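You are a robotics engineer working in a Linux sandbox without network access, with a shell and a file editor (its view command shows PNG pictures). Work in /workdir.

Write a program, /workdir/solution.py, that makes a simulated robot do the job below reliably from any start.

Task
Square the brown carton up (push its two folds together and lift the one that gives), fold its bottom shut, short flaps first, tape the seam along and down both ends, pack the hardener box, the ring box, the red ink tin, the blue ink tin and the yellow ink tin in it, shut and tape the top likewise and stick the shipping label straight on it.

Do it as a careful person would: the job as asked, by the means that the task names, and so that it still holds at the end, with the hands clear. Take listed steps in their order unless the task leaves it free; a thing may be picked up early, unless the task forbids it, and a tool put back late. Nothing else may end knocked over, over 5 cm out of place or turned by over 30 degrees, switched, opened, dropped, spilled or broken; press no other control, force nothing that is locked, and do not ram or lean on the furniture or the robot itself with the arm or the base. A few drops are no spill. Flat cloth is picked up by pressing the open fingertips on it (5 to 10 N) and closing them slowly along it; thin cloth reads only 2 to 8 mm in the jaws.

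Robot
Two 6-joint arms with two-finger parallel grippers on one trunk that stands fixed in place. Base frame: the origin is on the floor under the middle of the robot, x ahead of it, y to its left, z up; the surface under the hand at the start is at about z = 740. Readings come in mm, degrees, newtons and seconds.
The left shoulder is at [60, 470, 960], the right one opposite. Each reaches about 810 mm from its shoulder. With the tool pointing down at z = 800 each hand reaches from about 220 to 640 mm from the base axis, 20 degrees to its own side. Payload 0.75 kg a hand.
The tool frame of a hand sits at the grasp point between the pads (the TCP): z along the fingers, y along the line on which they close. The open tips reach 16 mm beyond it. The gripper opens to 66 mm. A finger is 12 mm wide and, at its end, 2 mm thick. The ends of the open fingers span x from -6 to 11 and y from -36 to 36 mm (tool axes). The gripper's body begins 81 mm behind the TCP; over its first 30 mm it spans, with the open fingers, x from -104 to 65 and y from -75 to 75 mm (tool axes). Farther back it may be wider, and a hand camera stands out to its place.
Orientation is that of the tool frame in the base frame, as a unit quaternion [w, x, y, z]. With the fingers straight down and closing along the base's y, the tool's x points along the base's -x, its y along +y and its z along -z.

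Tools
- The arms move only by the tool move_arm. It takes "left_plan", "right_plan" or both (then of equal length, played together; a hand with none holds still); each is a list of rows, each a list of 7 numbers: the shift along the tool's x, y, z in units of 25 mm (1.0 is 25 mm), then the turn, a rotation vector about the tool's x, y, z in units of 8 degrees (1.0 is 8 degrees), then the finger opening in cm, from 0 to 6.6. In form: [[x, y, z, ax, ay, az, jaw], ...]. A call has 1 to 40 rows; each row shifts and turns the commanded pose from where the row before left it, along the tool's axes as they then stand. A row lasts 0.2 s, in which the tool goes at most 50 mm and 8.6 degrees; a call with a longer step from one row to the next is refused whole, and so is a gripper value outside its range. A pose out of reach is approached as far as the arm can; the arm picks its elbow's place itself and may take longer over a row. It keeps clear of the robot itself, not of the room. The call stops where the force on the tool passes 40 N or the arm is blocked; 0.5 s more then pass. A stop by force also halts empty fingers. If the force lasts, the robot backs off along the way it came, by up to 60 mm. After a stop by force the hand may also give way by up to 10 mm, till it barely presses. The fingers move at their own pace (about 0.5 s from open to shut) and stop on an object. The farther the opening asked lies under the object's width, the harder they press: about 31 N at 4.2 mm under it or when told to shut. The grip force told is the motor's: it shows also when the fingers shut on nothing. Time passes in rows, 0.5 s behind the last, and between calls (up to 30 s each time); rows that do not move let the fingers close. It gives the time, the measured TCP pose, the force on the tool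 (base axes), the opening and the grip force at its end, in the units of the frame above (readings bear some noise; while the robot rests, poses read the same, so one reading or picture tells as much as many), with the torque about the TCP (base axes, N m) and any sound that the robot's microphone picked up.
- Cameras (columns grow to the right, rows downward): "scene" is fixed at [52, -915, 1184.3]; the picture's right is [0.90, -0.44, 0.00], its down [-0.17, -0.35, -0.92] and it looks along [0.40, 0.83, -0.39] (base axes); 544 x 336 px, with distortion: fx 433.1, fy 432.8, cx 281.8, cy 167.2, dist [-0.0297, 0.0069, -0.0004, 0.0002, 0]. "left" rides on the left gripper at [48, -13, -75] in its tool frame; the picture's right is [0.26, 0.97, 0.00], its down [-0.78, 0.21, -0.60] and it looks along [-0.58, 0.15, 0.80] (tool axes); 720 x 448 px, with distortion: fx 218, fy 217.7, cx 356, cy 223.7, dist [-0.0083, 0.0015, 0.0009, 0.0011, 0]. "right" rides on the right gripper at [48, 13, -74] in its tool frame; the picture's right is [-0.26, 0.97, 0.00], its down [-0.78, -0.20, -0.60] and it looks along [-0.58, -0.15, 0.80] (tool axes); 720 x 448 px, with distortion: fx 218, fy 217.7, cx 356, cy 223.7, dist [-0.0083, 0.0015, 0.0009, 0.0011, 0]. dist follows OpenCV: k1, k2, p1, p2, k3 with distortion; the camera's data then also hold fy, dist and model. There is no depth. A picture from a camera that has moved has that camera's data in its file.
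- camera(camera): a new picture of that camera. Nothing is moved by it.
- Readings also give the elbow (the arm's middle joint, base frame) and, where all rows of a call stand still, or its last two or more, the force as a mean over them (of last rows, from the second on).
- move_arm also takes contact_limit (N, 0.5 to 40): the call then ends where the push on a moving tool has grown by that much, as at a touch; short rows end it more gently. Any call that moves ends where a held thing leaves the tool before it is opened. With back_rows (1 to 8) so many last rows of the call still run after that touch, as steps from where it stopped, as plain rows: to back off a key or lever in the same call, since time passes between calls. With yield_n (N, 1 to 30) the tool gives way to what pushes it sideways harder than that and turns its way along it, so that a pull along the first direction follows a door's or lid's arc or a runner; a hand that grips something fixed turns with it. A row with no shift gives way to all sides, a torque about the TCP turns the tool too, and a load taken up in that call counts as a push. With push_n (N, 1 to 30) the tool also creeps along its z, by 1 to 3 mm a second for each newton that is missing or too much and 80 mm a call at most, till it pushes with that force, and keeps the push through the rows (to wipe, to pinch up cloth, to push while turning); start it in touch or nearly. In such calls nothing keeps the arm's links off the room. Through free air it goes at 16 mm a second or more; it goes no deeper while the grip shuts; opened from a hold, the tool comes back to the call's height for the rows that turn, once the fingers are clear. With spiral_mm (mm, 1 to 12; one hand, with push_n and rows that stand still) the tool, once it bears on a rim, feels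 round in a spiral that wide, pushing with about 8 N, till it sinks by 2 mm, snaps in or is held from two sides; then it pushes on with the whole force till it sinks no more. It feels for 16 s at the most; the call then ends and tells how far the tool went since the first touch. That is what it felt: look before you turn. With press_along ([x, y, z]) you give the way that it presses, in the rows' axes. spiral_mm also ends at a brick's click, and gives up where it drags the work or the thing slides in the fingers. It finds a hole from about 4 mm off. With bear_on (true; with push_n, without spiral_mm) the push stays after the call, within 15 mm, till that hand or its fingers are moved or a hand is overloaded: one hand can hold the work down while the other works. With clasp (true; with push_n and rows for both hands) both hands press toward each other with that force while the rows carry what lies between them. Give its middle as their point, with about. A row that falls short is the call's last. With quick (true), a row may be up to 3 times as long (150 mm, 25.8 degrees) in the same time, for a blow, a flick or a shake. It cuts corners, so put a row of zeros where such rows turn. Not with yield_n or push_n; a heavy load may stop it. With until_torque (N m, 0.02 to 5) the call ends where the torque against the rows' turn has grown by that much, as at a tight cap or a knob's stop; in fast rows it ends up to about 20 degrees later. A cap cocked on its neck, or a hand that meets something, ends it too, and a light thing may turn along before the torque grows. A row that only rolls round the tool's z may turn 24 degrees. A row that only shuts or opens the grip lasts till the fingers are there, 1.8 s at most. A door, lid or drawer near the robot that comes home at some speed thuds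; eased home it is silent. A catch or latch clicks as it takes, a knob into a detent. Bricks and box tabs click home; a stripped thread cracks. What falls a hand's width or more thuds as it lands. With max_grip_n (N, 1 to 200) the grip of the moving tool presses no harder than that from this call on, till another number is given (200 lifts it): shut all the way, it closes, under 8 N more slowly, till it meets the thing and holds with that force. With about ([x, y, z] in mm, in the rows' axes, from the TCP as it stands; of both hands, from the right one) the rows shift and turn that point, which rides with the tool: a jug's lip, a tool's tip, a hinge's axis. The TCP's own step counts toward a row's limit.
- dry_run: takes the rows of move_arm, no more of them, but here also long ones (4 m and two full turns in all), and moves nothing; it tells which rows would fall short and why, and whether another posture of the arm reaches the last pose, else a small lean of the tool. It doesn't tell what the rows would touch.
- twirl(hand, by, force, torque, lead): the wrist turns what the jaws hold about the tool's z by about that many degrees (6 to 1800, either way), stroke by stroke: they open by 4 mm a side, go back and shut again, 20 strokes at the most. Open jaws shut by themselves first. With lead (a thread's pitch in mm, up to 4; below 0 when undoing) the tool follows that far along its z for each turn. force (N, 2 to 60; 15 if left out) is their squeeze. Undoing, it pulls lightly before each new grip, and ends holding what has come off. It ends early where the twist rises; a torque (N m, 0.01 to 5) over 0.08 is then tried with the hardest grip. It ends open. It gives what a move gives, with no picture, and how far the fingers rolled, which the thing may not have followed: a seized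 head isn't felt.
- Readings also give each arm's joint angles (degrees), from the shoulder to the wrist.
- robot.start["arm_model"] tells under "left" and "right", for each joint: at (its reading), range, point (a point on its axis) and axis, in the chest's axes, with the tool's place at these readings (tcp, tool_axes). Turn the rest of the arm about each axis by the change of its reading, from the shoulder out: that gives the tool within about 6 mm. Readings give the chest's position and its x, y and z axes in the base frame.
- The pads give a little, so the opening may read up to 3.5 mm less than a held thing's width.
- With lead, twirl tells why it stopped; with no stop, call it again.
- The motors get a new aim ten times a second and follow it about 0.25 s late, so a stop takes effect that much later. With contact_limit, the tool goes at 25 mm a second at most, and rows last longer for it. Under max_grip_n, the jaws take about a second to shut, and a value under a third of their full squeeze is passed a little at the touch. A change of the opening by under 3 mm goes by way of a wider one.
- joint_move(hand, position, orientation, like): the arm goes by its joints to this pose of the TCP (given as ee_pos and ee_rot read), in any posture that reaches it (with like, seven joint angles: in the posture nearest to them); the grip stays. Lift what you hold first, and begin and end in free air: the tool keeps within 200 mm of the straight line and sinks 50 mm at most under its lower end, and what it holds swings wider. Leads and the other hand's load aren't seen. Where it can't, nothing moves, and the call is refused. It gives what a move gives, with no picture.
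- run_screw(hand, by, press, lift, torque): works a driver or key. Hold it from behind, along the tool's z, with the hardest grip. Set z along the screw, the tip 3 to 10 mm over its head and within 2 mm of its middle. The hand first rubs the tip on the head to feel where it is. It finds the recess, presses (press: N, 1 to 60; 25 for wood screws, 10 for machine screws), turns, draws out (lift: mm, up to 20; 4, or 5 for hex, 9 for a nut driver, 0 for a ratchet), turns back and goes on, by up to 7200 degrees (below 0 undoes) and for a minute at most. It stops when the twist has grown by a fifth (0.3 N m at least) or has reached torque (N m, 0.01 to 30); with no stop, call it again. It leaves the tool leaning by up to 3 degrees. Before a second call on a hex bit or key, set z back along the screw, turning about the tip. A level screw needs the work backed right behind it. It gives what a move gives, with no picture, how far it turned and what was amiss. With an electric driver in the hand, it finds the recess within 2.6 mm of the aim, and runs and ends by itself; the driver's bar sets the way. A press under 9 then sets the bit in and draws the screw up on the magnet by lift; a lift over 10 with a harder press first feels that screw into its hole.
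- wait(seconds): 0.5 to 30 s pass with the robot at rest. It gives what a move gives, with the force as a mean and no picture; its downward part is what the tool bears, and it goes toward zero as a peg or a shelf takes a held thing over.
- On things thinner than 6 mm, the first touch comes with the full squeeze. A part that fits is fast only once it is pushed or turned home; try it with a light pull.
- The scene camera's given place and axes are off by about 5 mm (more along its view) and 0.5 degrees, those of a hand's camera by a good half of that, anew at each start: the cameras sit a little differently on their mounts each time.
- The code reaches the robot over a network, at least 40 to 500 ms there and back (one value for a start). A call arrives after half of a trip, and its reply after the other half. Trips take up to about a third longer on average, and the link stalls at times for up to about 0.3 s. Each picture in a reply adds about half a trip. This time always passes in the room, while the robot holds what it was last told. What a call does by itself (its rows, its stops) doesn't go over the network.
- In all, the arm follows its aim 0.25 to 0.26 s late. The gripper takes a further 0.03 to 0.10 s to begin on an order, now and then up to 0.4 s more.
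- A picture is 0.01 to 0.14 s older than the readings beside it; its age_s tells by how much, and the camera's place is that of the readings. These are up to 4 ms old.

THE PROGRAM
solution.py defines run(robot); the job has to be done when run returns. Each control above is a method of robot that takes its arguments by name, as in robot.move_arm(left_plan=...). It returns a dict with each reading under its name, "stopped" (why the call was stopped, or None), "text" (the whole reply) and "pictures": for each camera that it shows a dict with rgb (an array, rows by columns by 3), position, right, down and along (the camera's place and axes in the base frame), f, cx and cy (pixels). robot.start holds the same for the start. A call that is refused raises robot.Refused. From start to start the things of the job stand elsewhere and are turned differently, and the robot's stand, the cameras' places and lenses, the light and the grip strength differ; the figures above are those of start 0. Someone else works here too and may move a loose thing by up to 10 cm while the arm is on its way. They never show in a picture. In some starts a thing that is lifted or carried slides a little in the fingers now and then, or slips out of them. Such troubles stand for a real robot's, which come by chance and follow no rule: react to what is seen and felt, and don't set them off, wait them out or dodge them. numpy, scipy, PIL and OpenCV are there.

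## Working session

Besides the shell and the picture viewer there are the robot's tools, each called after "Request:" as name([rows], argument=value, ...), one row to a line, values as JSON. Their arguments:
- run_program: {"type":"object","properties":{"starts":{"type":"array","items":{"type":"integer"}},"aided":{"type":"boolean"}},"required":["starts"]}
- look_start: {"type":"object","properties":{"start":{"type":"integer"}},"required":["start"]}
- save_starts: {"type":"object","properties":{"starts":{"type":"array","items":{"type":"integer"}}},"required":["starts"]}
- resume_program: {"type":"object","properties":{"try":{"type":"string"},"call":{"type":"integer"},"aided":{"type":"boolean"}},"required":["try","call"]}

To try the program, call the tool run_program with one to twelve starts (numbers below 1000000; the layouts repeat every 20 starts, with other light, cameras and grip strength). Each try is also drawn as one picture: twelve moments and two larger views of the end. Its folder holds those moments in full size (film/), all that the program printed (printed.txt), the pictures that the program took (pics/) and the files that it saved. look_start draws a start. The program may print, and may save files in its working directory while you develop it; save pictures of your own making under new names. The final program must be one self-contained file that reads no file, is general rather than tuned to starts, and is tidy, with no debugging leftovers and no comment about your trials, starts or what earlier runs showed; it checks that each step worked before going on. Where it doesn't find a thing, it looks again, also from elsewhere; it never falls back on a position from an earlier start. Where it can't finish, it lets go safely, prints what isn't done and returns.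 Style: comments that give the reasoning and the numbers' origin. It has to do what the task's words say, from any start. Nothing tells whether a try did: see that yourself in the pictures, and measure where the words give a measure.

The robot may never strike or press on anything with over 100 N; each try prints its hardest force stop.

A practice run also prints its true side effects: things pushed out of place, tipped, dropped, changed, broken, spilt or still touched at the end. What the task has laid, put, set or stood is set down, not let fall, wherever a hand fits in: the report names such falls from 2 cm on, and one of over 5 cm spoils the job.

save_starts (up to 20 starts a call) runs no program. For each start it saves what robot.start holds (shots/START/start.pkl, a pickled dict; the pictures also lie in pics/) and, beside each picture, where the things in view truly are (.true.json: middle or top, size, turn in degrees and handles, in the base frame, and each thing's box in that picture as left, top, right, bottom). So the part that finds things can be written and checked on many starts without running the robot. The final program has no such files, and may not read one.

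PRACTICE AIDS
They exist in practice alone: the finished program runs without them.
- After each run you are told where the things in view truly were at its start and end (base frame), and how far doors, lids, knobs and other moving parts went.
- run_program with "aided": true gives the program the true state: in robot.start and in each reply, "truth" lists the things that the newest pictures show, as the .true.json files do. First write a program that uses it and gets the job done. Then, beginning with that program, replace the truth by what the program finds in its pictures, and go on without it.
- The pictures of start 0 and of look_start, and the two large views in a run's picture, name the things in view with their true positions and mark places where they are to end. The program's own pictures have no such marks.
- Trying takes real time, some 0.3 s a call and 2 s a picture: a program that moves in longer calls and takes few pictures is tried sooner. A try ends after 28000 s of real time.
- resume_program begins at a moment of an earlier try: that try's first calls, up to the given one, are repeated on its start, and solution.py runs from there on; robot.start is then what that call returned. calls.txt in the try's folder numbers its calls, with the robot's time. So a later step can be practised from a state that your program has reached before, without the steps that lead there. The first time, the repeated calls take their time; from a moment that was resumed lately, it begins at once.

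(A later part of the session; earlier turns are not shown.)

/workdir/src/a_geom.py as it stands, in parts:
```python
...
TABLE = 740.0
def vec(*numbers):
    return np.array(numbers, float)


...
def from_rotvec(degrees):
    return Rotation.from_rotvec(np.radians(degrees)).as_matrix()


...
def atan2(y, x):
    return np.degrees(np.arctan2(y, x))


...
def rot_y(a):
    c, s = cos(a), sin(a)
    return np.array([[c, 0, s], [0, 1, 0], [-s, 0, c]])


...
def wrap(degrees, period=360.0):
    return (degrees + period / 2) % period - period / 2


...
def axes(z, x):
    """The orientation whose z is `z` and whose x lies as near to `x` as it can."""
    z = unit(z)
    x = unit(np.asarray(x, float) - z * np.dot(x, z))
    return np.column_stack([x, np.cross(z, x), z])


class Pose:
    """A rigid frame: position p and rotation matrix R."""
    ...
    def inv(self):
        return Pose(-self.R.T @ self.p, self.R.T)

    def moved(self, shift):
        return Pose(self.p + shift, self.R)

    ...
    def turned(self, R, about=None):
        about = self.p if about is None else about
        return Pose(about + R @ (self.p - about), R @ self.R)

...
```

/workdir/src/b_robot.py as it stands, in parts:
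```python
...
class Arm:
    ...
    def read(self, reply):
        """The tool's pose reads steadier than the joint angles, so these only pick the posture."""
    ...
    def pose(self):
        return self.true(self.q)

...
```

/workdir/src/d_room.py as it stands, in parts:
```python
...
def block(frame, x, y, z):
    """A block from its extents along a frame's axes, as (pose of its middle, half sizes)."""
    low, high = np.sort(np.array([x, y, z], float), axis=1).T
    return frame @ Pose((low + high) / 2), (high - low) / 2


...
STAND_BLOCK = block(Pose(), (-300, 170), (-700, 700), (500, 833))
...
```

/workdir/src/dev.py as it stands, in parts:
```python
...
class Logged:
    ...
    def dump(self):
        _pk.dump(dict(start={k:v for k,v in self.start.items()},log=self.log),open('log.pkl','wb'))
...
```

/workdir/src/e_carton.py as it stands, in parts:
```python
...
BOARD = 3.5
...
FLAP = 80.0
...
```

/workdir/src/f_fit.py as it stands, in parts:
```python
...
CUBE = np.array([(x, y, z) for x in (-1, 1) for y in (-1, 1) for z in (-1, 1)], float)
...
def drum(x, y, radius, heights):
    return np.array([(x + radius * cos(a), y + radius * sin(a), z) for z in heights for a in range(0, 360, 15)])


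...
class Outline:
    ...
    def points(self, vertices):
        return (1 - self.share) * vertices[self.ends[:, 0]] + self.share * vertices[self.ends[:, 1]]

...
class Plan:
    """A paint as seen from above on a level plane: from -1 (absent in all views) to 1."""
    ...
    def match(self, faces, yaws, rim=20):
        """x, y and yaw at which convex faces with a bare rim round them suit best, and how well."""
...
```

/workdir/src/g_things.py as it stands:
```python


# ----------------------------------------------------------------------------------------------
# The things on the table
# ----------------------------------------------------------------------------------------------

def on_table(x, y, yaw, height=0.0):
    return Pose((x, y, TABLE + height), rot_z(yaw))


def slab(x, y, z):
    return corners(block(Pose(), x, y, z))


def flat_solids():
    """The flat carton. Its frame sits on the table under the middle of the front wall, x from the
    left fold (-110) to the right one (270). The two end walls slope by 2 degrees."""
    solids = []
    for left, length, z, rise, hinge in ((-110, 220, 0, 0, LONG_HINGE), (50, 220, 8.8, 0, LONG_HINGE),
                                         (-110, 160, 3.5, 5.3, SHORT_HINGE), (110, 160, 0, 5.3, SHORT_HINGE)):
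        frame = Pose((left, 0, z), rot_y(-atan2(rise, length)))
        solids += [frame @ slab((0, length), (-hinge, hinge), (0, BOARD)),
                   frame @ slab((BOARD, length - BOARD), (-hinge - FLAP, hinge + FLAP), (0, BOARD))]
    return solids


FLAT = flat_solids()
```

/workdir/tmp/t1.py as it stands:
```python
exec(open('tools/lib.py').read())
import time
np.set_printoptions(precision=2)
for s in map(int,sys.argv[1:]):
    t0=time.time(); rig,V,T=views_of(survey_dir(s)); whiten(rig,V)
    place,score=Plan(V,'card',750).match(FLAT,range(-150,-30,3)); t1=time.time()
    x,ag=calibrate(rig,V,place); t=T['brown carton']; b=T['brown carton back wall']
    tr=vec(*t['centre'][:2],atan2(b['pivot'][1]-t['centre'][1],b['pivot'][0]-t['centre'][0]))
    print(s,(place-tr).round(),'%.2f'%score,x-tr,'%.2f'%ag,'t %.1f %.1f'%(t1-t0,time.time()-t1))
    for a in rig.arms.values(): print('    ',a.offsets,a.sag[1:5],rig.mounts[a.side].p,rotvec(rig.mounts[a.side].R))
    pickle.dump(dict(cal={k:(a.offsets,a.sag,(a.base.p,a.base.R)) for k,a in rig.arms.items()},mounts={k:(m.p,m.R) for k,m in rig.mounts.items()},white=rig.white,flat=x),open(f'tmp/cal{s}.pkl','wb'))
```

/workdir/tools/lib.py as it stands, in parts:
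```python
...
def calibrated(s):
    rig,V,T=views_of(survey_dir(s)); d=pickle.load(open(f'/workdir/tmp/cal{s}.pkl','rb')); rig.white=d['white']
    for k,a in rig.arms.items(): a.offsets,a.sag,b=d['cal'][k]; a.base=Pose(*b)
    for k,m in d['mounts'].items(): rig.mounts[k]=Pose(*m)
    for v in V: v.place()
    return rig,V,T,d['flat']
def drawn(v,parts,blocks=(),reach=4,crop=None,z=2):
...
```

View /workdir/tmp/m.png

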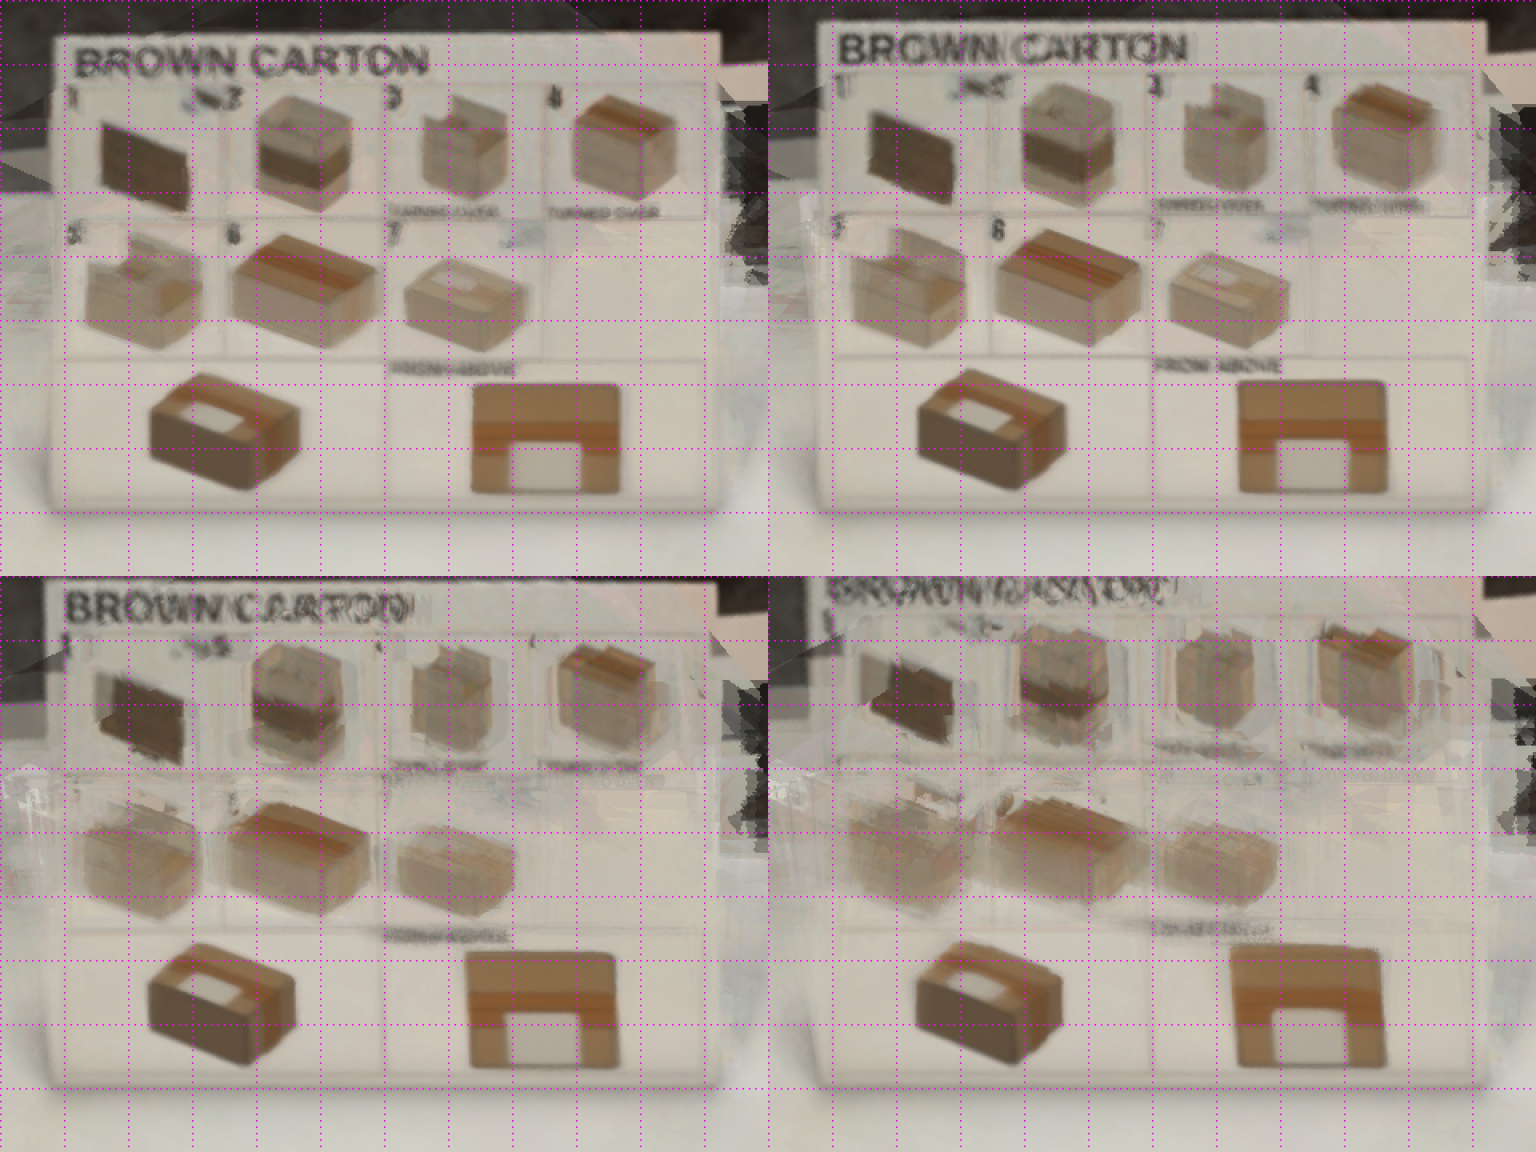

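```bash
cd /workdir; export OMP_NUM_THREADS=1; cat >> src/g_things.py <<'E'


class Thing:
    """A rigid thing. `looks` lists its paints, each with the solids that wear it; `body` lists
    the extents of the blocks that it fills. Its frame sits under it, on what it stands on."""

    def __init__(self, name, looks, body, yaws=(0,)):
        self.name, self.looks, self.body, self.yaws = name, looks, body, yaws
        self.pose = None

    @property
    def blocks(self):
        return [block(self.pose, *extents) for extents in self.body]

    @property
    def size(self):
        return np.ptp(np.array(self.body[0], float), axis=1)

    def fitted(self, views, pose, blocks=(), spread=(15, 15, 0, 0, 0, 10), **options):
        """Its pose near a given one, and how well that agrees with the views. `spread` is how far
        it may lie off along and about the base's axes."""
        spread = np.array(spread, float) * [1, 1, 1, 1, 1, len(self.yaws) > 1]
        free = spread > 0

        def placed(numbers):
            change = np.zeros(6)
            change[free] = numbers
            return pose.moved(change[:3]).turned(from_rotvec(change[3:]))

        numbers, agreement = fit(
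            lambda numbers: [(views, paint, [placed(numbers) @ s for s in solids]) for paint, solids in self.looks],
            np.zeros(free.sum()), spread[free], [STAND_BLOCK, *blocks], **options)
        return placed(numbers), agreement

    def sought(self, views, blocks=(), **area):
        """Its pose anywhere in an area of the table, and how well that agrees with the views."""
        paint, solids = self.looks[0]
        height = np.mean([solid[:, 2].max() if np.ptp(solid[:, 2]) < 50 else solid[:, 2].mean() for solid in solids])
        place, _ = Plan(views, paint, TABLE + height, blocks=blocks, **area).match(solids, self.yaws, rim=12)
        return self.fitted(views, on_table(*place), blocks, reaches=(15, 9, 5, 4))


def small_box(name, paint, length, width, height):
    extents = (-length / 2, length / 2), (-width / 2, width / 2), (0, height)
    return Thing(name, [(paint, [slab(*extents)])], [extents], range(-90, 90, 6))


def ink_tin(paint):
    """51 mm across and 40 high; its lid is coloured out to a radius of 22.5."""
    return Thing(f"{paint} ink tin", [(paint, [drum(0, 0, 22.5, [40])])], [((-25.5, 25.5), (-25.5, 25.5), (0, 40))])


def tape_gun():
    """Lying on its side, with the roller over the origin and the handle toward -x."""
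    red = [drum(-105.5, 59, 35.5, [55]), slab((-292, -162), (23, 45), (14, 44))]
    body = [((-160, -51), (5, 113), (0, 58)), ((-292, -160), (23, 65), (0, 46)), ((-60, 12), (-12, 40), (0, 56))]
    return Thing("tape gun", [("red", red)], body, range(-180, 180, 5))


def label_feeder():
    """The origin lies under the label's middle; the label's free end points along -y."""
    deck = [slab((-59, -38), (-27, 79), (75, 75)), slab((38, 59), (-27, 79), (75, 75)), slab((-59, 59), (57, 79), (75, 75))]
    return Thing("label feeder", [("dark", deck), ("light", [slab((-38, 38), (-57, 57), (75, 75))])],
                 [((-60, 60), (-33, 85), (0, 75)), ((-38, 38), (-57, -33), (73, 77))], range(-180, 180, 5))


def leaflet():
    """A card that leans back by 28 degrees from the origin, known by its two lowest pictures."""
    face = Pose(R=rot_y(-62))
    pictures = [face @ slab((13, 80), (-148, -56), (0, 0)),
                face @ [(87, 115, 0), (67, 54, 0), (41, 54, 0), (14, 85, 0), (36, 146, 0), (62, 146, 0)]]
    steps = [((z * 0.53, 193), (-210, 210), (z, z + 53)) for z in range(0, 265, 53)]
    return Thing("leaflet", [("taped card", pictures)], steps, range(-30, 31, 4))
E
cat >> src/h_survey.py <<'E'


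def table_corner(views):
    """A frame in the table's near left corner, x along its left edge."""
    plan = Plan(views, "light", TABLE, x=(60, 760), y=(-820, 800))
    light = plan.image > 0
    near = np.argmax(light.mean(1) > 0.3 * light.mean(1).max())
    left = np.flatnonzero(light[near:].mean(0) > 0.4)[-1]
    # Tiles keep each piece of the outline ahead of the cameras.
    tiles = [slab((x, x + 100), (y - 100, y), (0, 0)) for x, y in [(x, 0) for x in range(100, 500, 100)]
             + [(0, y) for y in range(0, -1100, -100)]]
    numbers, _ = fit(lambda numbers: [(views, "light", [on_table(*numbers) @ tile for tile in tiles])],
                     [*plan.points[near, left, :2], 0], [20, 20, 2], [STAND_BLOCK], reaches=(25, 12, 6))
    return on_table(*numbers)
E
cat > tmp/t11.py <<'E'
exec(open('tools/lib.py').read())
import time
for s in map(int,sys.argv[1:]):
    rig,V,T,x=calibrated(s); t=T['brown carton']; b=T['brown carton back wall']; tr=vec(*t['centre'][:2],atan2(b['pivot'][1]-t['centre'][1],b['pivot'][0]-t['centre'][0]))
    G=on_table(*tr)@on_table(*x).inv(); t0=time.time(); out=f'{s:2d}'; D={}
    for th,key,off,area in ((small_box('h','orange',120,36,32),'hardener box',(0,0,0),dict(y=(-200,480))),(small_box('r','green',75,56,24),'ring box',(0,0,0),dict(y=(-200,480))),*[(ink_tin(p),'ink tin',(0,0,0),dict(y=(-200,480))) for p in ('red','blue','yellow')],
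        (tape_gun(),'red tape gun',(-141.5,46,0),dict(y=(-850,-250),x=(130,850))),(label_feeder(),'shipping label',(0,0,0),dict(y=(-150,400),x=(350,760))),(leaflet(),'carton leaflet',(96,0,0),dict(x=(480,950),y=(-650,250)))):
        P,ag=th.sought(V,**area); D[th.name]=(P.p,P.R); P=G@P; c=P@vec(*off)
        cand=[t for k,t in T.items() if t['name']==key]
        if not cand: out+=f' | {th.name[:3]} {c[:2].round()} {P.yaw:.0f} {ag:.2f}'; continue
        t=min(cand,key=lambda t:np.linalg.norm(c[:2]-t['centre'][:2])); e=c[:2]-t['centre'][:2]
        out+=f" | {th.name[:3]} {e[0]:.1f},{e[1]:.1f}"+(f" {wrap(P.yaw-t['yaw'],90):.0f}d" if key!='ink tin' else '')+f' {ag:.2f}'
    C=table_corner(V); D['table']=(C.p,C.R); print(out,'|',C.p[:2].round(),'%.1f'%C.yaw,'t%.0f'%(time.time()-t0))
    pickle.dump(D,open(f'tmp/things{s}.pkl','wb'))
E
(python3 tmp/t11.py 0 1 2 3 4 5 6 7 8 9 > tmp/o1 &  python3 tmp/t11.py 10 11 12 13 14 15 16 17 18 19 > tmp/o2; wait); cat tmp/o1 tmp/o2
```

```text
 0 | h -3.2,-3.6 0d 0.75 | r -2.5,-2.2 -0d 0.78 | red -0.5,-2.5 0.83 | blu -2.1,-3.4 0.91 | yel -3.1,-3.6 0.85 | tap -1.3,-0.4 2d 0.61 | lab -1.6,-1.0 -0d 0.55 | lea -0.0,2.1 0d 0.79 | [247. 446.] 0.2 t5
 1 | h 1.5,-1.4 -0d 0.95 | r -0.2,-1.9 0d 0.84 | red 1.9,-2.6 0.87 | blu 2.4,-2.6 0.91 | yel 2.2,-2.4 0.80 | tap -0.5,-2.8 2d 0.75 | lab -0.1,-2.5 1d 0.60 | lea [ 788. -240.] 8 0.84 | [259. 546.] -0.2 t5
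 2 | h -0.1,-1.9 -1d 0.91 | r -1.6,-2.0 -0d 0.74 | red -0.9,-1.3 0.84 | blu -1.7,-2.7 0.88 | yel -0.8,-2.4 0.78 | tap -1.3,0.8 1d 0.82 | lab -0.2,-2.4 0d 0.67 | lea -0.9,3.8 1d 0.83 | [195. 494.] 0.5 t5
 3 | h -0.6,-3.4 -1d 0.84 | r -0.6,-3.5 -1d 0.82 | red 0.7,-1.9 0.89 | blu 1.0,-3.9 0.89 | yel 0.4,-3.0 0.84 | tap -0.6,-0.9 0d 0.82 | lab 0.8,-4.2 0d 0.67 | lea 0.9,1.7 -0d 0.80 | [248. 446.] 0.5 t4
 4 | h 0.2,-4.0 -0d 0.91 | r 0.0,-2.0 -0d 0.82 | red 0.9,-2.2 0.87 | blu 1.5,-2.8 0.78 | yel -0.1,-3.1 0.61 | tap -1.4,1.2 1d 0.75 | lab -0.6,-3.6 -0d 0.70 | lea [ 778. -218.] 1 0.82 | [202. 493.] 0.0 t4
 5 | h -1.3,-3.0 0d 0.91 | r -0.5,-3.2 1d 0.81 | red 0.1,-2.3 0.69 | blu 0.8,-2.7 0.90 | yel 0.7,-3.6 0.80 | tap 1.2,-1.1 1d 0.69 | lab -0.3,-2.2 0d 0.58 | lea [ 772. -322.] 3 0.78 | [248. 447.] 0.2 t5
 6 | h -0.8,-4.1 -1d 0.81 | r 0.1,-3.2 -0d 0.84 | red 0.8,-1.3 0.70 | blu 0.9,-4.1 0.67 | yel 1.1,-2.8 0.76 | tap -2.4,-2.1 0d 0.74 | lab -0.1,-3.4 -0d 0.58 | lea [ 771. -161.] -3 0.77 | [198. 492.] 0.0 t5
 7 | h -0.3,-1.8 -0d 0.80 | r -0.6,-1.3 -0d 0.76 | red 0.8,-0.8 0.81 | blu -0.3,-1.8 0.91 | yel -0.3,-2.6 0.68 | tap -4.0,-2.0 1d 0.67 | lab 0.4,-3.0 -0d 0.60 | lea -0.2,-1.2 -1d 0.70 | [183. 451.] -0.6 t5
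 8 | h 1.1,-2.3 -0d 0.76 | r 0.4,-1.6 0d 0.90 | red 1.2,-1.9 0.84 | blu 1.5,-2.2 0.89 | yel 1.5,-1.9 0.85 | tap -2.1,-1.8 1d 0.66 | lab 0.1,-1.6 0d 0.60 | lea [ 831. -331.] 1 0.77 | [251. 446.] -0.2 t4
 9 | h -2.3,-3.8 1d 0.94 | r -1.8,-2.6 -0d 0.88 | red -1.3,-2.5 0.88 | blu -3.0,-3.0 0.69 | yel -2.1,-3.5 0.82 | tap 0.7,1.0 1d 0.74 | lab -1.6,-1.6 0d 0.73 | lea -1.0,1.3 -0d 0.79 | [178. 547.] -0.3 t5
10 | h -1.1,-2.6 0d 0.86 | r -1.6,-1.4 0d 0.75 | red -0.5,-2.0 0.85 | blu -2.2,-2.6 0.83 | yel -1.8,-2.5 0.80 | tap -1.3,-0.1 1d 0.71 | lab -1.6,-2.3 0d 0.63 | lea -1.8,1.2 -0d 0.71 | [172. 720.] -0.0 t5
11 | h 0.7,-3.6 0d 0.81 | r -0.3,-2.6 0d 0.79 | red 0.3,-2.4 0.88 | blu 0.7,-2.9 0.92 | yel 0.2,-3.9 0.67 | tap -1.6,-1.1 0d 0.77 | lab -0.9,-2.6 1d 0.56 | lea [ 834. -341.] 1 0.78 | [252. 446.] 0.0 t5
12 | h 0.8,-2.7 1d 0.96 | r 0.0,-2.0 -0d 0.85 | red 1.3,-1.9 0.87 | blu 2.0,-3.5 0.82 | yel 1.8,-2.3 0.83 | tap -2.3,1.2 2d 0.74 | lab -0.7,-1.5 1d 0.72 | lea [ 877. -219.] 0 0.88 | [299. 494.] -0.0 t4
13 | h -0.8,-4.3 0d 0.88 | r -0.5,-2.0 0d 0.82 | red 0.7,-3.0 0.88 | blu -0.6,-2.3 0.86 | yel 0.3,-3.9 0.75 | tap -2.5,-2.1 0d 0.66 | lab -0.6,-3.5 -0d 0.67 | lea -0.0,2.2 1d 0.79 | [198. 447.] -0.1 t5
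14 | h 0.2,-3.1 -0d 0.82 | r 0.3,-2.0 -0d 0.84 | red 1.7,-4.1 0.77 | blu 1.7,-2.4 0.80 | yel 2.2,-2.9 0.82 | tap -1.6,1.3 1d 0.70 | lab 1.0,-3.9 0d 0.69 | lea [ 828. -220.] 0 0.75 | [249. 497.] 0.4 t5
15 | h -1.3,-1.7 -0d 0.69 | r -0.9,-1.8 -0d 0.81 | red -1.0,-2.1 0.74 | blu -2.1,-2.1 0.77 | yel -1.0,-3.2 0.76 | tap 0.2,-0.4 1d 0.74 | lab -0.2,-2.3 -0d 0.70 | lea [ 771. -133.] -3 0.79 | [203. 498.] -0.1 t4
16 | h -1.5,-3.3 1d 0.83 | r -0.3,-1.5 0d 0.74 | red 0.9,-0.7 0.74 | blu 1.1,-1.3 0.71 | yel -0.1,-2.7 0.71 | tap -0.2,0.6 1d 0.70 | lab -1.3,-3.4 -0d 0.64 | lea -2.2,2.7 1d 0.75 | [174. 442.] -0.3 t4
17 | h 0.4,-4.0 0d 0.85 | r -0.7,-3.3 0d 0.76 | red 0.3,-2.1 0.90 | blu 0.8,-2.7 0.93 | yel -0.0,-3.9 0.87 | tap -0.6,-2.7 0d 0.72 | lab -0.4,-4.2 -0d 0.48 | lea [ 826. -291.] -0 0.85 | [247. 445.] 0.1 t4
18 | h -1.1,-4.0 0d 0.94 | r -1.2,-3.0 0d 0.64 | red -1.7,-0.9 0.73 | blu 0.2,-1.8 0.88 | yel -0.2,-2.8 0.81 | tap 0.9,0.3 1d 0.71 | lab -2.0,-2.6 -0d 0.61 | lea -1.6,1.4 -0d 0.75 | [157. 445.] 0.3 t4
19 | h 1.4,-3.4 -1d 0.88 | r -0.2,-2.1 0d 0.83 | red 1.5,-0.5 0.73 | blu 1.6,-2.4 0.85 | yel 1.3,-2.4 0.88 | tap -0.0,-1.0 1d 0.80 | lab -0.7,-3.1 -1d 0.51 | lea [ 774. -189.] 0 0.82 | [201. 493.] -0.0 t5
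```

```bash
cd /workdir; export OMP_NUM_THREADS=1; python3 - <<'E'
p='src/g_things.py'; s=open(p).read()
s=s.replace('''The two end walls slope by 2 degrees."""
    solids = []''','''The two end walls slope by 2 degrees. Its dark cut
    edges make it look 0.8 mm larger all round than it is."""
    solids, rim = [], 0.8 * CUBE * (1, 1, 0)''')
s=s.replace('''[frame @ slab((0, length), (-hinge, hinge), (0, BOARD)),
                   frame @ slab((BOARD, length - BOARD), (-hinge - FLAP, hinge + FLAP), (0, BOARD))]''','''[frame @ (slab((0, length), (-hinge, hinge), (0, BOARD)) + rim),
                   frame @ (slab((BOARD, length - BOARD), (-hinge - FLAP, hinge + FLAP), (0, BOARD)) + rim)]''')
open(p,'w').write(s)
p='src/h_survey.py'; s=open(p).read()
s=s.replace("left = np.flatnonzero(light[near:].mean(0) > 0.4)[-1]","left = np.argmax(np.cumsum(light[near:].mean(0) - 0.5) * (plan.points[0, :, 1] > 200))")
s=s.replace("np.cumsum(light[near:].mean(0) - 0.5) * (plan.points[0, :, 1] > 200)","np.cumsum((light[near:].mean(0) - 0.5) * (plan.points[0, :, 1] > 200))")
open(p,'w').write(s)
E
(for a in "0 1 2 3 4 5 6 7 8 9" "10 11 12 13 14 15 16 17 18 19"; do (python3 tmp/t1.py $a >/dev/null; python3 tmp/t11.py $a > tmp/o${a:0:1}) & done; wait); cat tmp/o0 tmp/o1 | cut -d'|' -f1,2,4,6,7,8,10
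```

```text
 0 | h -2.3,-1.5 0d 0.75 | red -0.6,-1.1 0.83 | yel -2.4,-1.3 0.86 | tap 0.5,-3.1 1d 0.66 | lab -0.3,-0.0 -0d 0.57 | [247. 448.] 0.2 t5
 1 | h 0.9,-0.5 -0d 0.95 | red 0.9,-1.6 0.86 | yel 1.2,-1.0 0.81 | tap -0.8,-4.0 2d 0.75 | lab 0.6,-1.0 -0d 0.65 | [259. 549.] -0.2 t5
 2 | h -0.2,-0.8 -0d 0.90 | red -1.3,-0.5 0.81 | yel -0.3,-1.0 0.78 | tap -1.0,-0.3 1d 0.83 | lab 0.8,-1.2 0d 0.70 | [194. 496.] 0.5 t5
 3 | h -0.5,-1.6 -1d 0.85 | red 0.3,-0.9 0.90 | yel 0.2,-1.5 0.83 | tap -0.3,-2.3 0d 0.81 | lab 1.3,-2.0 -1d 0.66 | [248. 448.] 0.5 t5
 4 | h -0.1,-2.3 -0d 0.92 | red 0.5,-1.4 0.83 | yel 0.4,-1.2 0.61 | tap -1.3,-0.5 1d 0.75 | lab 0.2,-1.4 0d 0.72 | [202. 495.] 0.0 t5
 5 | h -1.3,-1.4 0d 0.90 | red -0.0,-1.2 0.76 | yel 0.0,-2.3 0.77 | tap 1.2,-3.0 1d 0.69 | lab -0.4,-1.2 1d 0.63 | [248. 449.] 0.2 t5
 6 | h -0.4,-2.2 -1d 0.81 | red 0.6,-0.5 0.72 | yel 0.7,-1.7 0.74 | tap -2.1,-3.6 0d 0.75 | lab 0.6,-2.2 -0d 0.60 | [198. 494.] 0.1 t5
 7 | h 0.1,-0.4 -0d 0.82 | red 0.8,0.6 0.79 | yel -0.1,-0.0 0.67 | tap -3.8,-3.8 0d 0.66 | lab 1.4,-1.5 -0d 0.61 | [183. 452.] -0.6 t5
 8 | h 0.4,-0.6 0d 0.75 | red 0.4,-0.8 0.85 | yel 1.2,-0.5 0.85 | tap -1.8,-3.4 1d 0.67 | lab 0.7,-1.2 -0d 0.63 | [250. 447.] -0.1 t5
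 9 | h -1.9,-2.4 1d 0.94 | red -1.1,-1.2 0.88 | yel -1.8,-2.4 0.86 | tap 1.6,-0.7 1d 0.76 | lab -0.9,-0.3 0d 0.74 | [178. 547.] -0.3 t5
10 | h -0.6,-1.5 0d 0.87 | red -0.3,-1.1 0.87 | yel -0.9,-1.5 0.86 | tap -1.0,-1.9 1d 0.71 | lab -0.6,-1.1 0d 0.62 | [171. 449.] 0.1 t5
11 | h 0.1,-1.7 0d 0.82 | red -0.4,-1.1 0.88 | yel 0.9,-1.9 0.67 | tap -0.7,-2.2 1d 0.80 | lab -0.3,-1.6 0d 0.61 | [251. 448.] 0.1 t5
12 | h 0.5,-1.7 0d 0.97 | red 0.6,-1.0 0.86 | yel 1.3,-1.1 0.86 | tap -2.3,-0.6 1d 0.75 | lab -0.1,-1.5 0d 0.78 | [299. 495.] 0.0 t5
13 | h -0.9,-2.8 0d 0.88 | red 0.4,-1.8 0.88 | yel -0.0,-2.4 0.76 | tap -2.2,-3.0 0d 0.65 | lab 0.1,-2.2 -0d 0.68 | [198. 449.] -0.1 t5
14 | h 0.2,-1.3 0d 0.82 | red 1.2,-2.8 0.79 | yel 1.5,-1.2 0.84 | tap -1.7,-0.2 1d 0.70 | lab 1.7,-2.2 0d 0.73 | [249. 499.] 0.5 t5
15 | h -1.1,-0.5 -0d 0.78 | red -0.9,-1.0 0.73 | yel -1.1,-1.6 0.81 | tap 0.5,-2.1 1d 0.74 | lab 0.2,-1.2 -0d 0.72 | [203. 499.] -0.0 t5
16 | h -1.1,-2.1 1d 0.83 | red 0.2,0.2 0.80 | yel 0.1,-1.2 0.75 | tap -0.3,-1.2 1d 0.70 | lab -0.5,-1.8 -0d 0.66 | [173. 445.] -0.2 t5
17 | h -0.1,-2.3 0d 0.88 | red -0.3,-0.9 0.89 | yel -0.6,-2.3 0.86 | tap 0.2,-3.9 -0d 0.73 | lab 0.5,-2.2 -0d 0.50 | [247. 446.] 0.2 t5
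18 | h -0.7,-2.7 0d 0.95 | red -1.2,-0.5 0.74 | yel 0.2,-1.6 0.82 | tap 1.4,-1.3 1d 0.71 | lab -0.8,-1.4 -0d 0.62 | [157. 446.] 0.4 t5
19 | h 0.8,-1.4 -1d 0.87 | red 0.7,0.3 0.72 | yel 0.8,-1.2 0.88 | tap 0.4,-2.2 1d 0.80 | lab 0.3,-1.7 -0d 0.53 | [201. 495.] -0.0 t5
```

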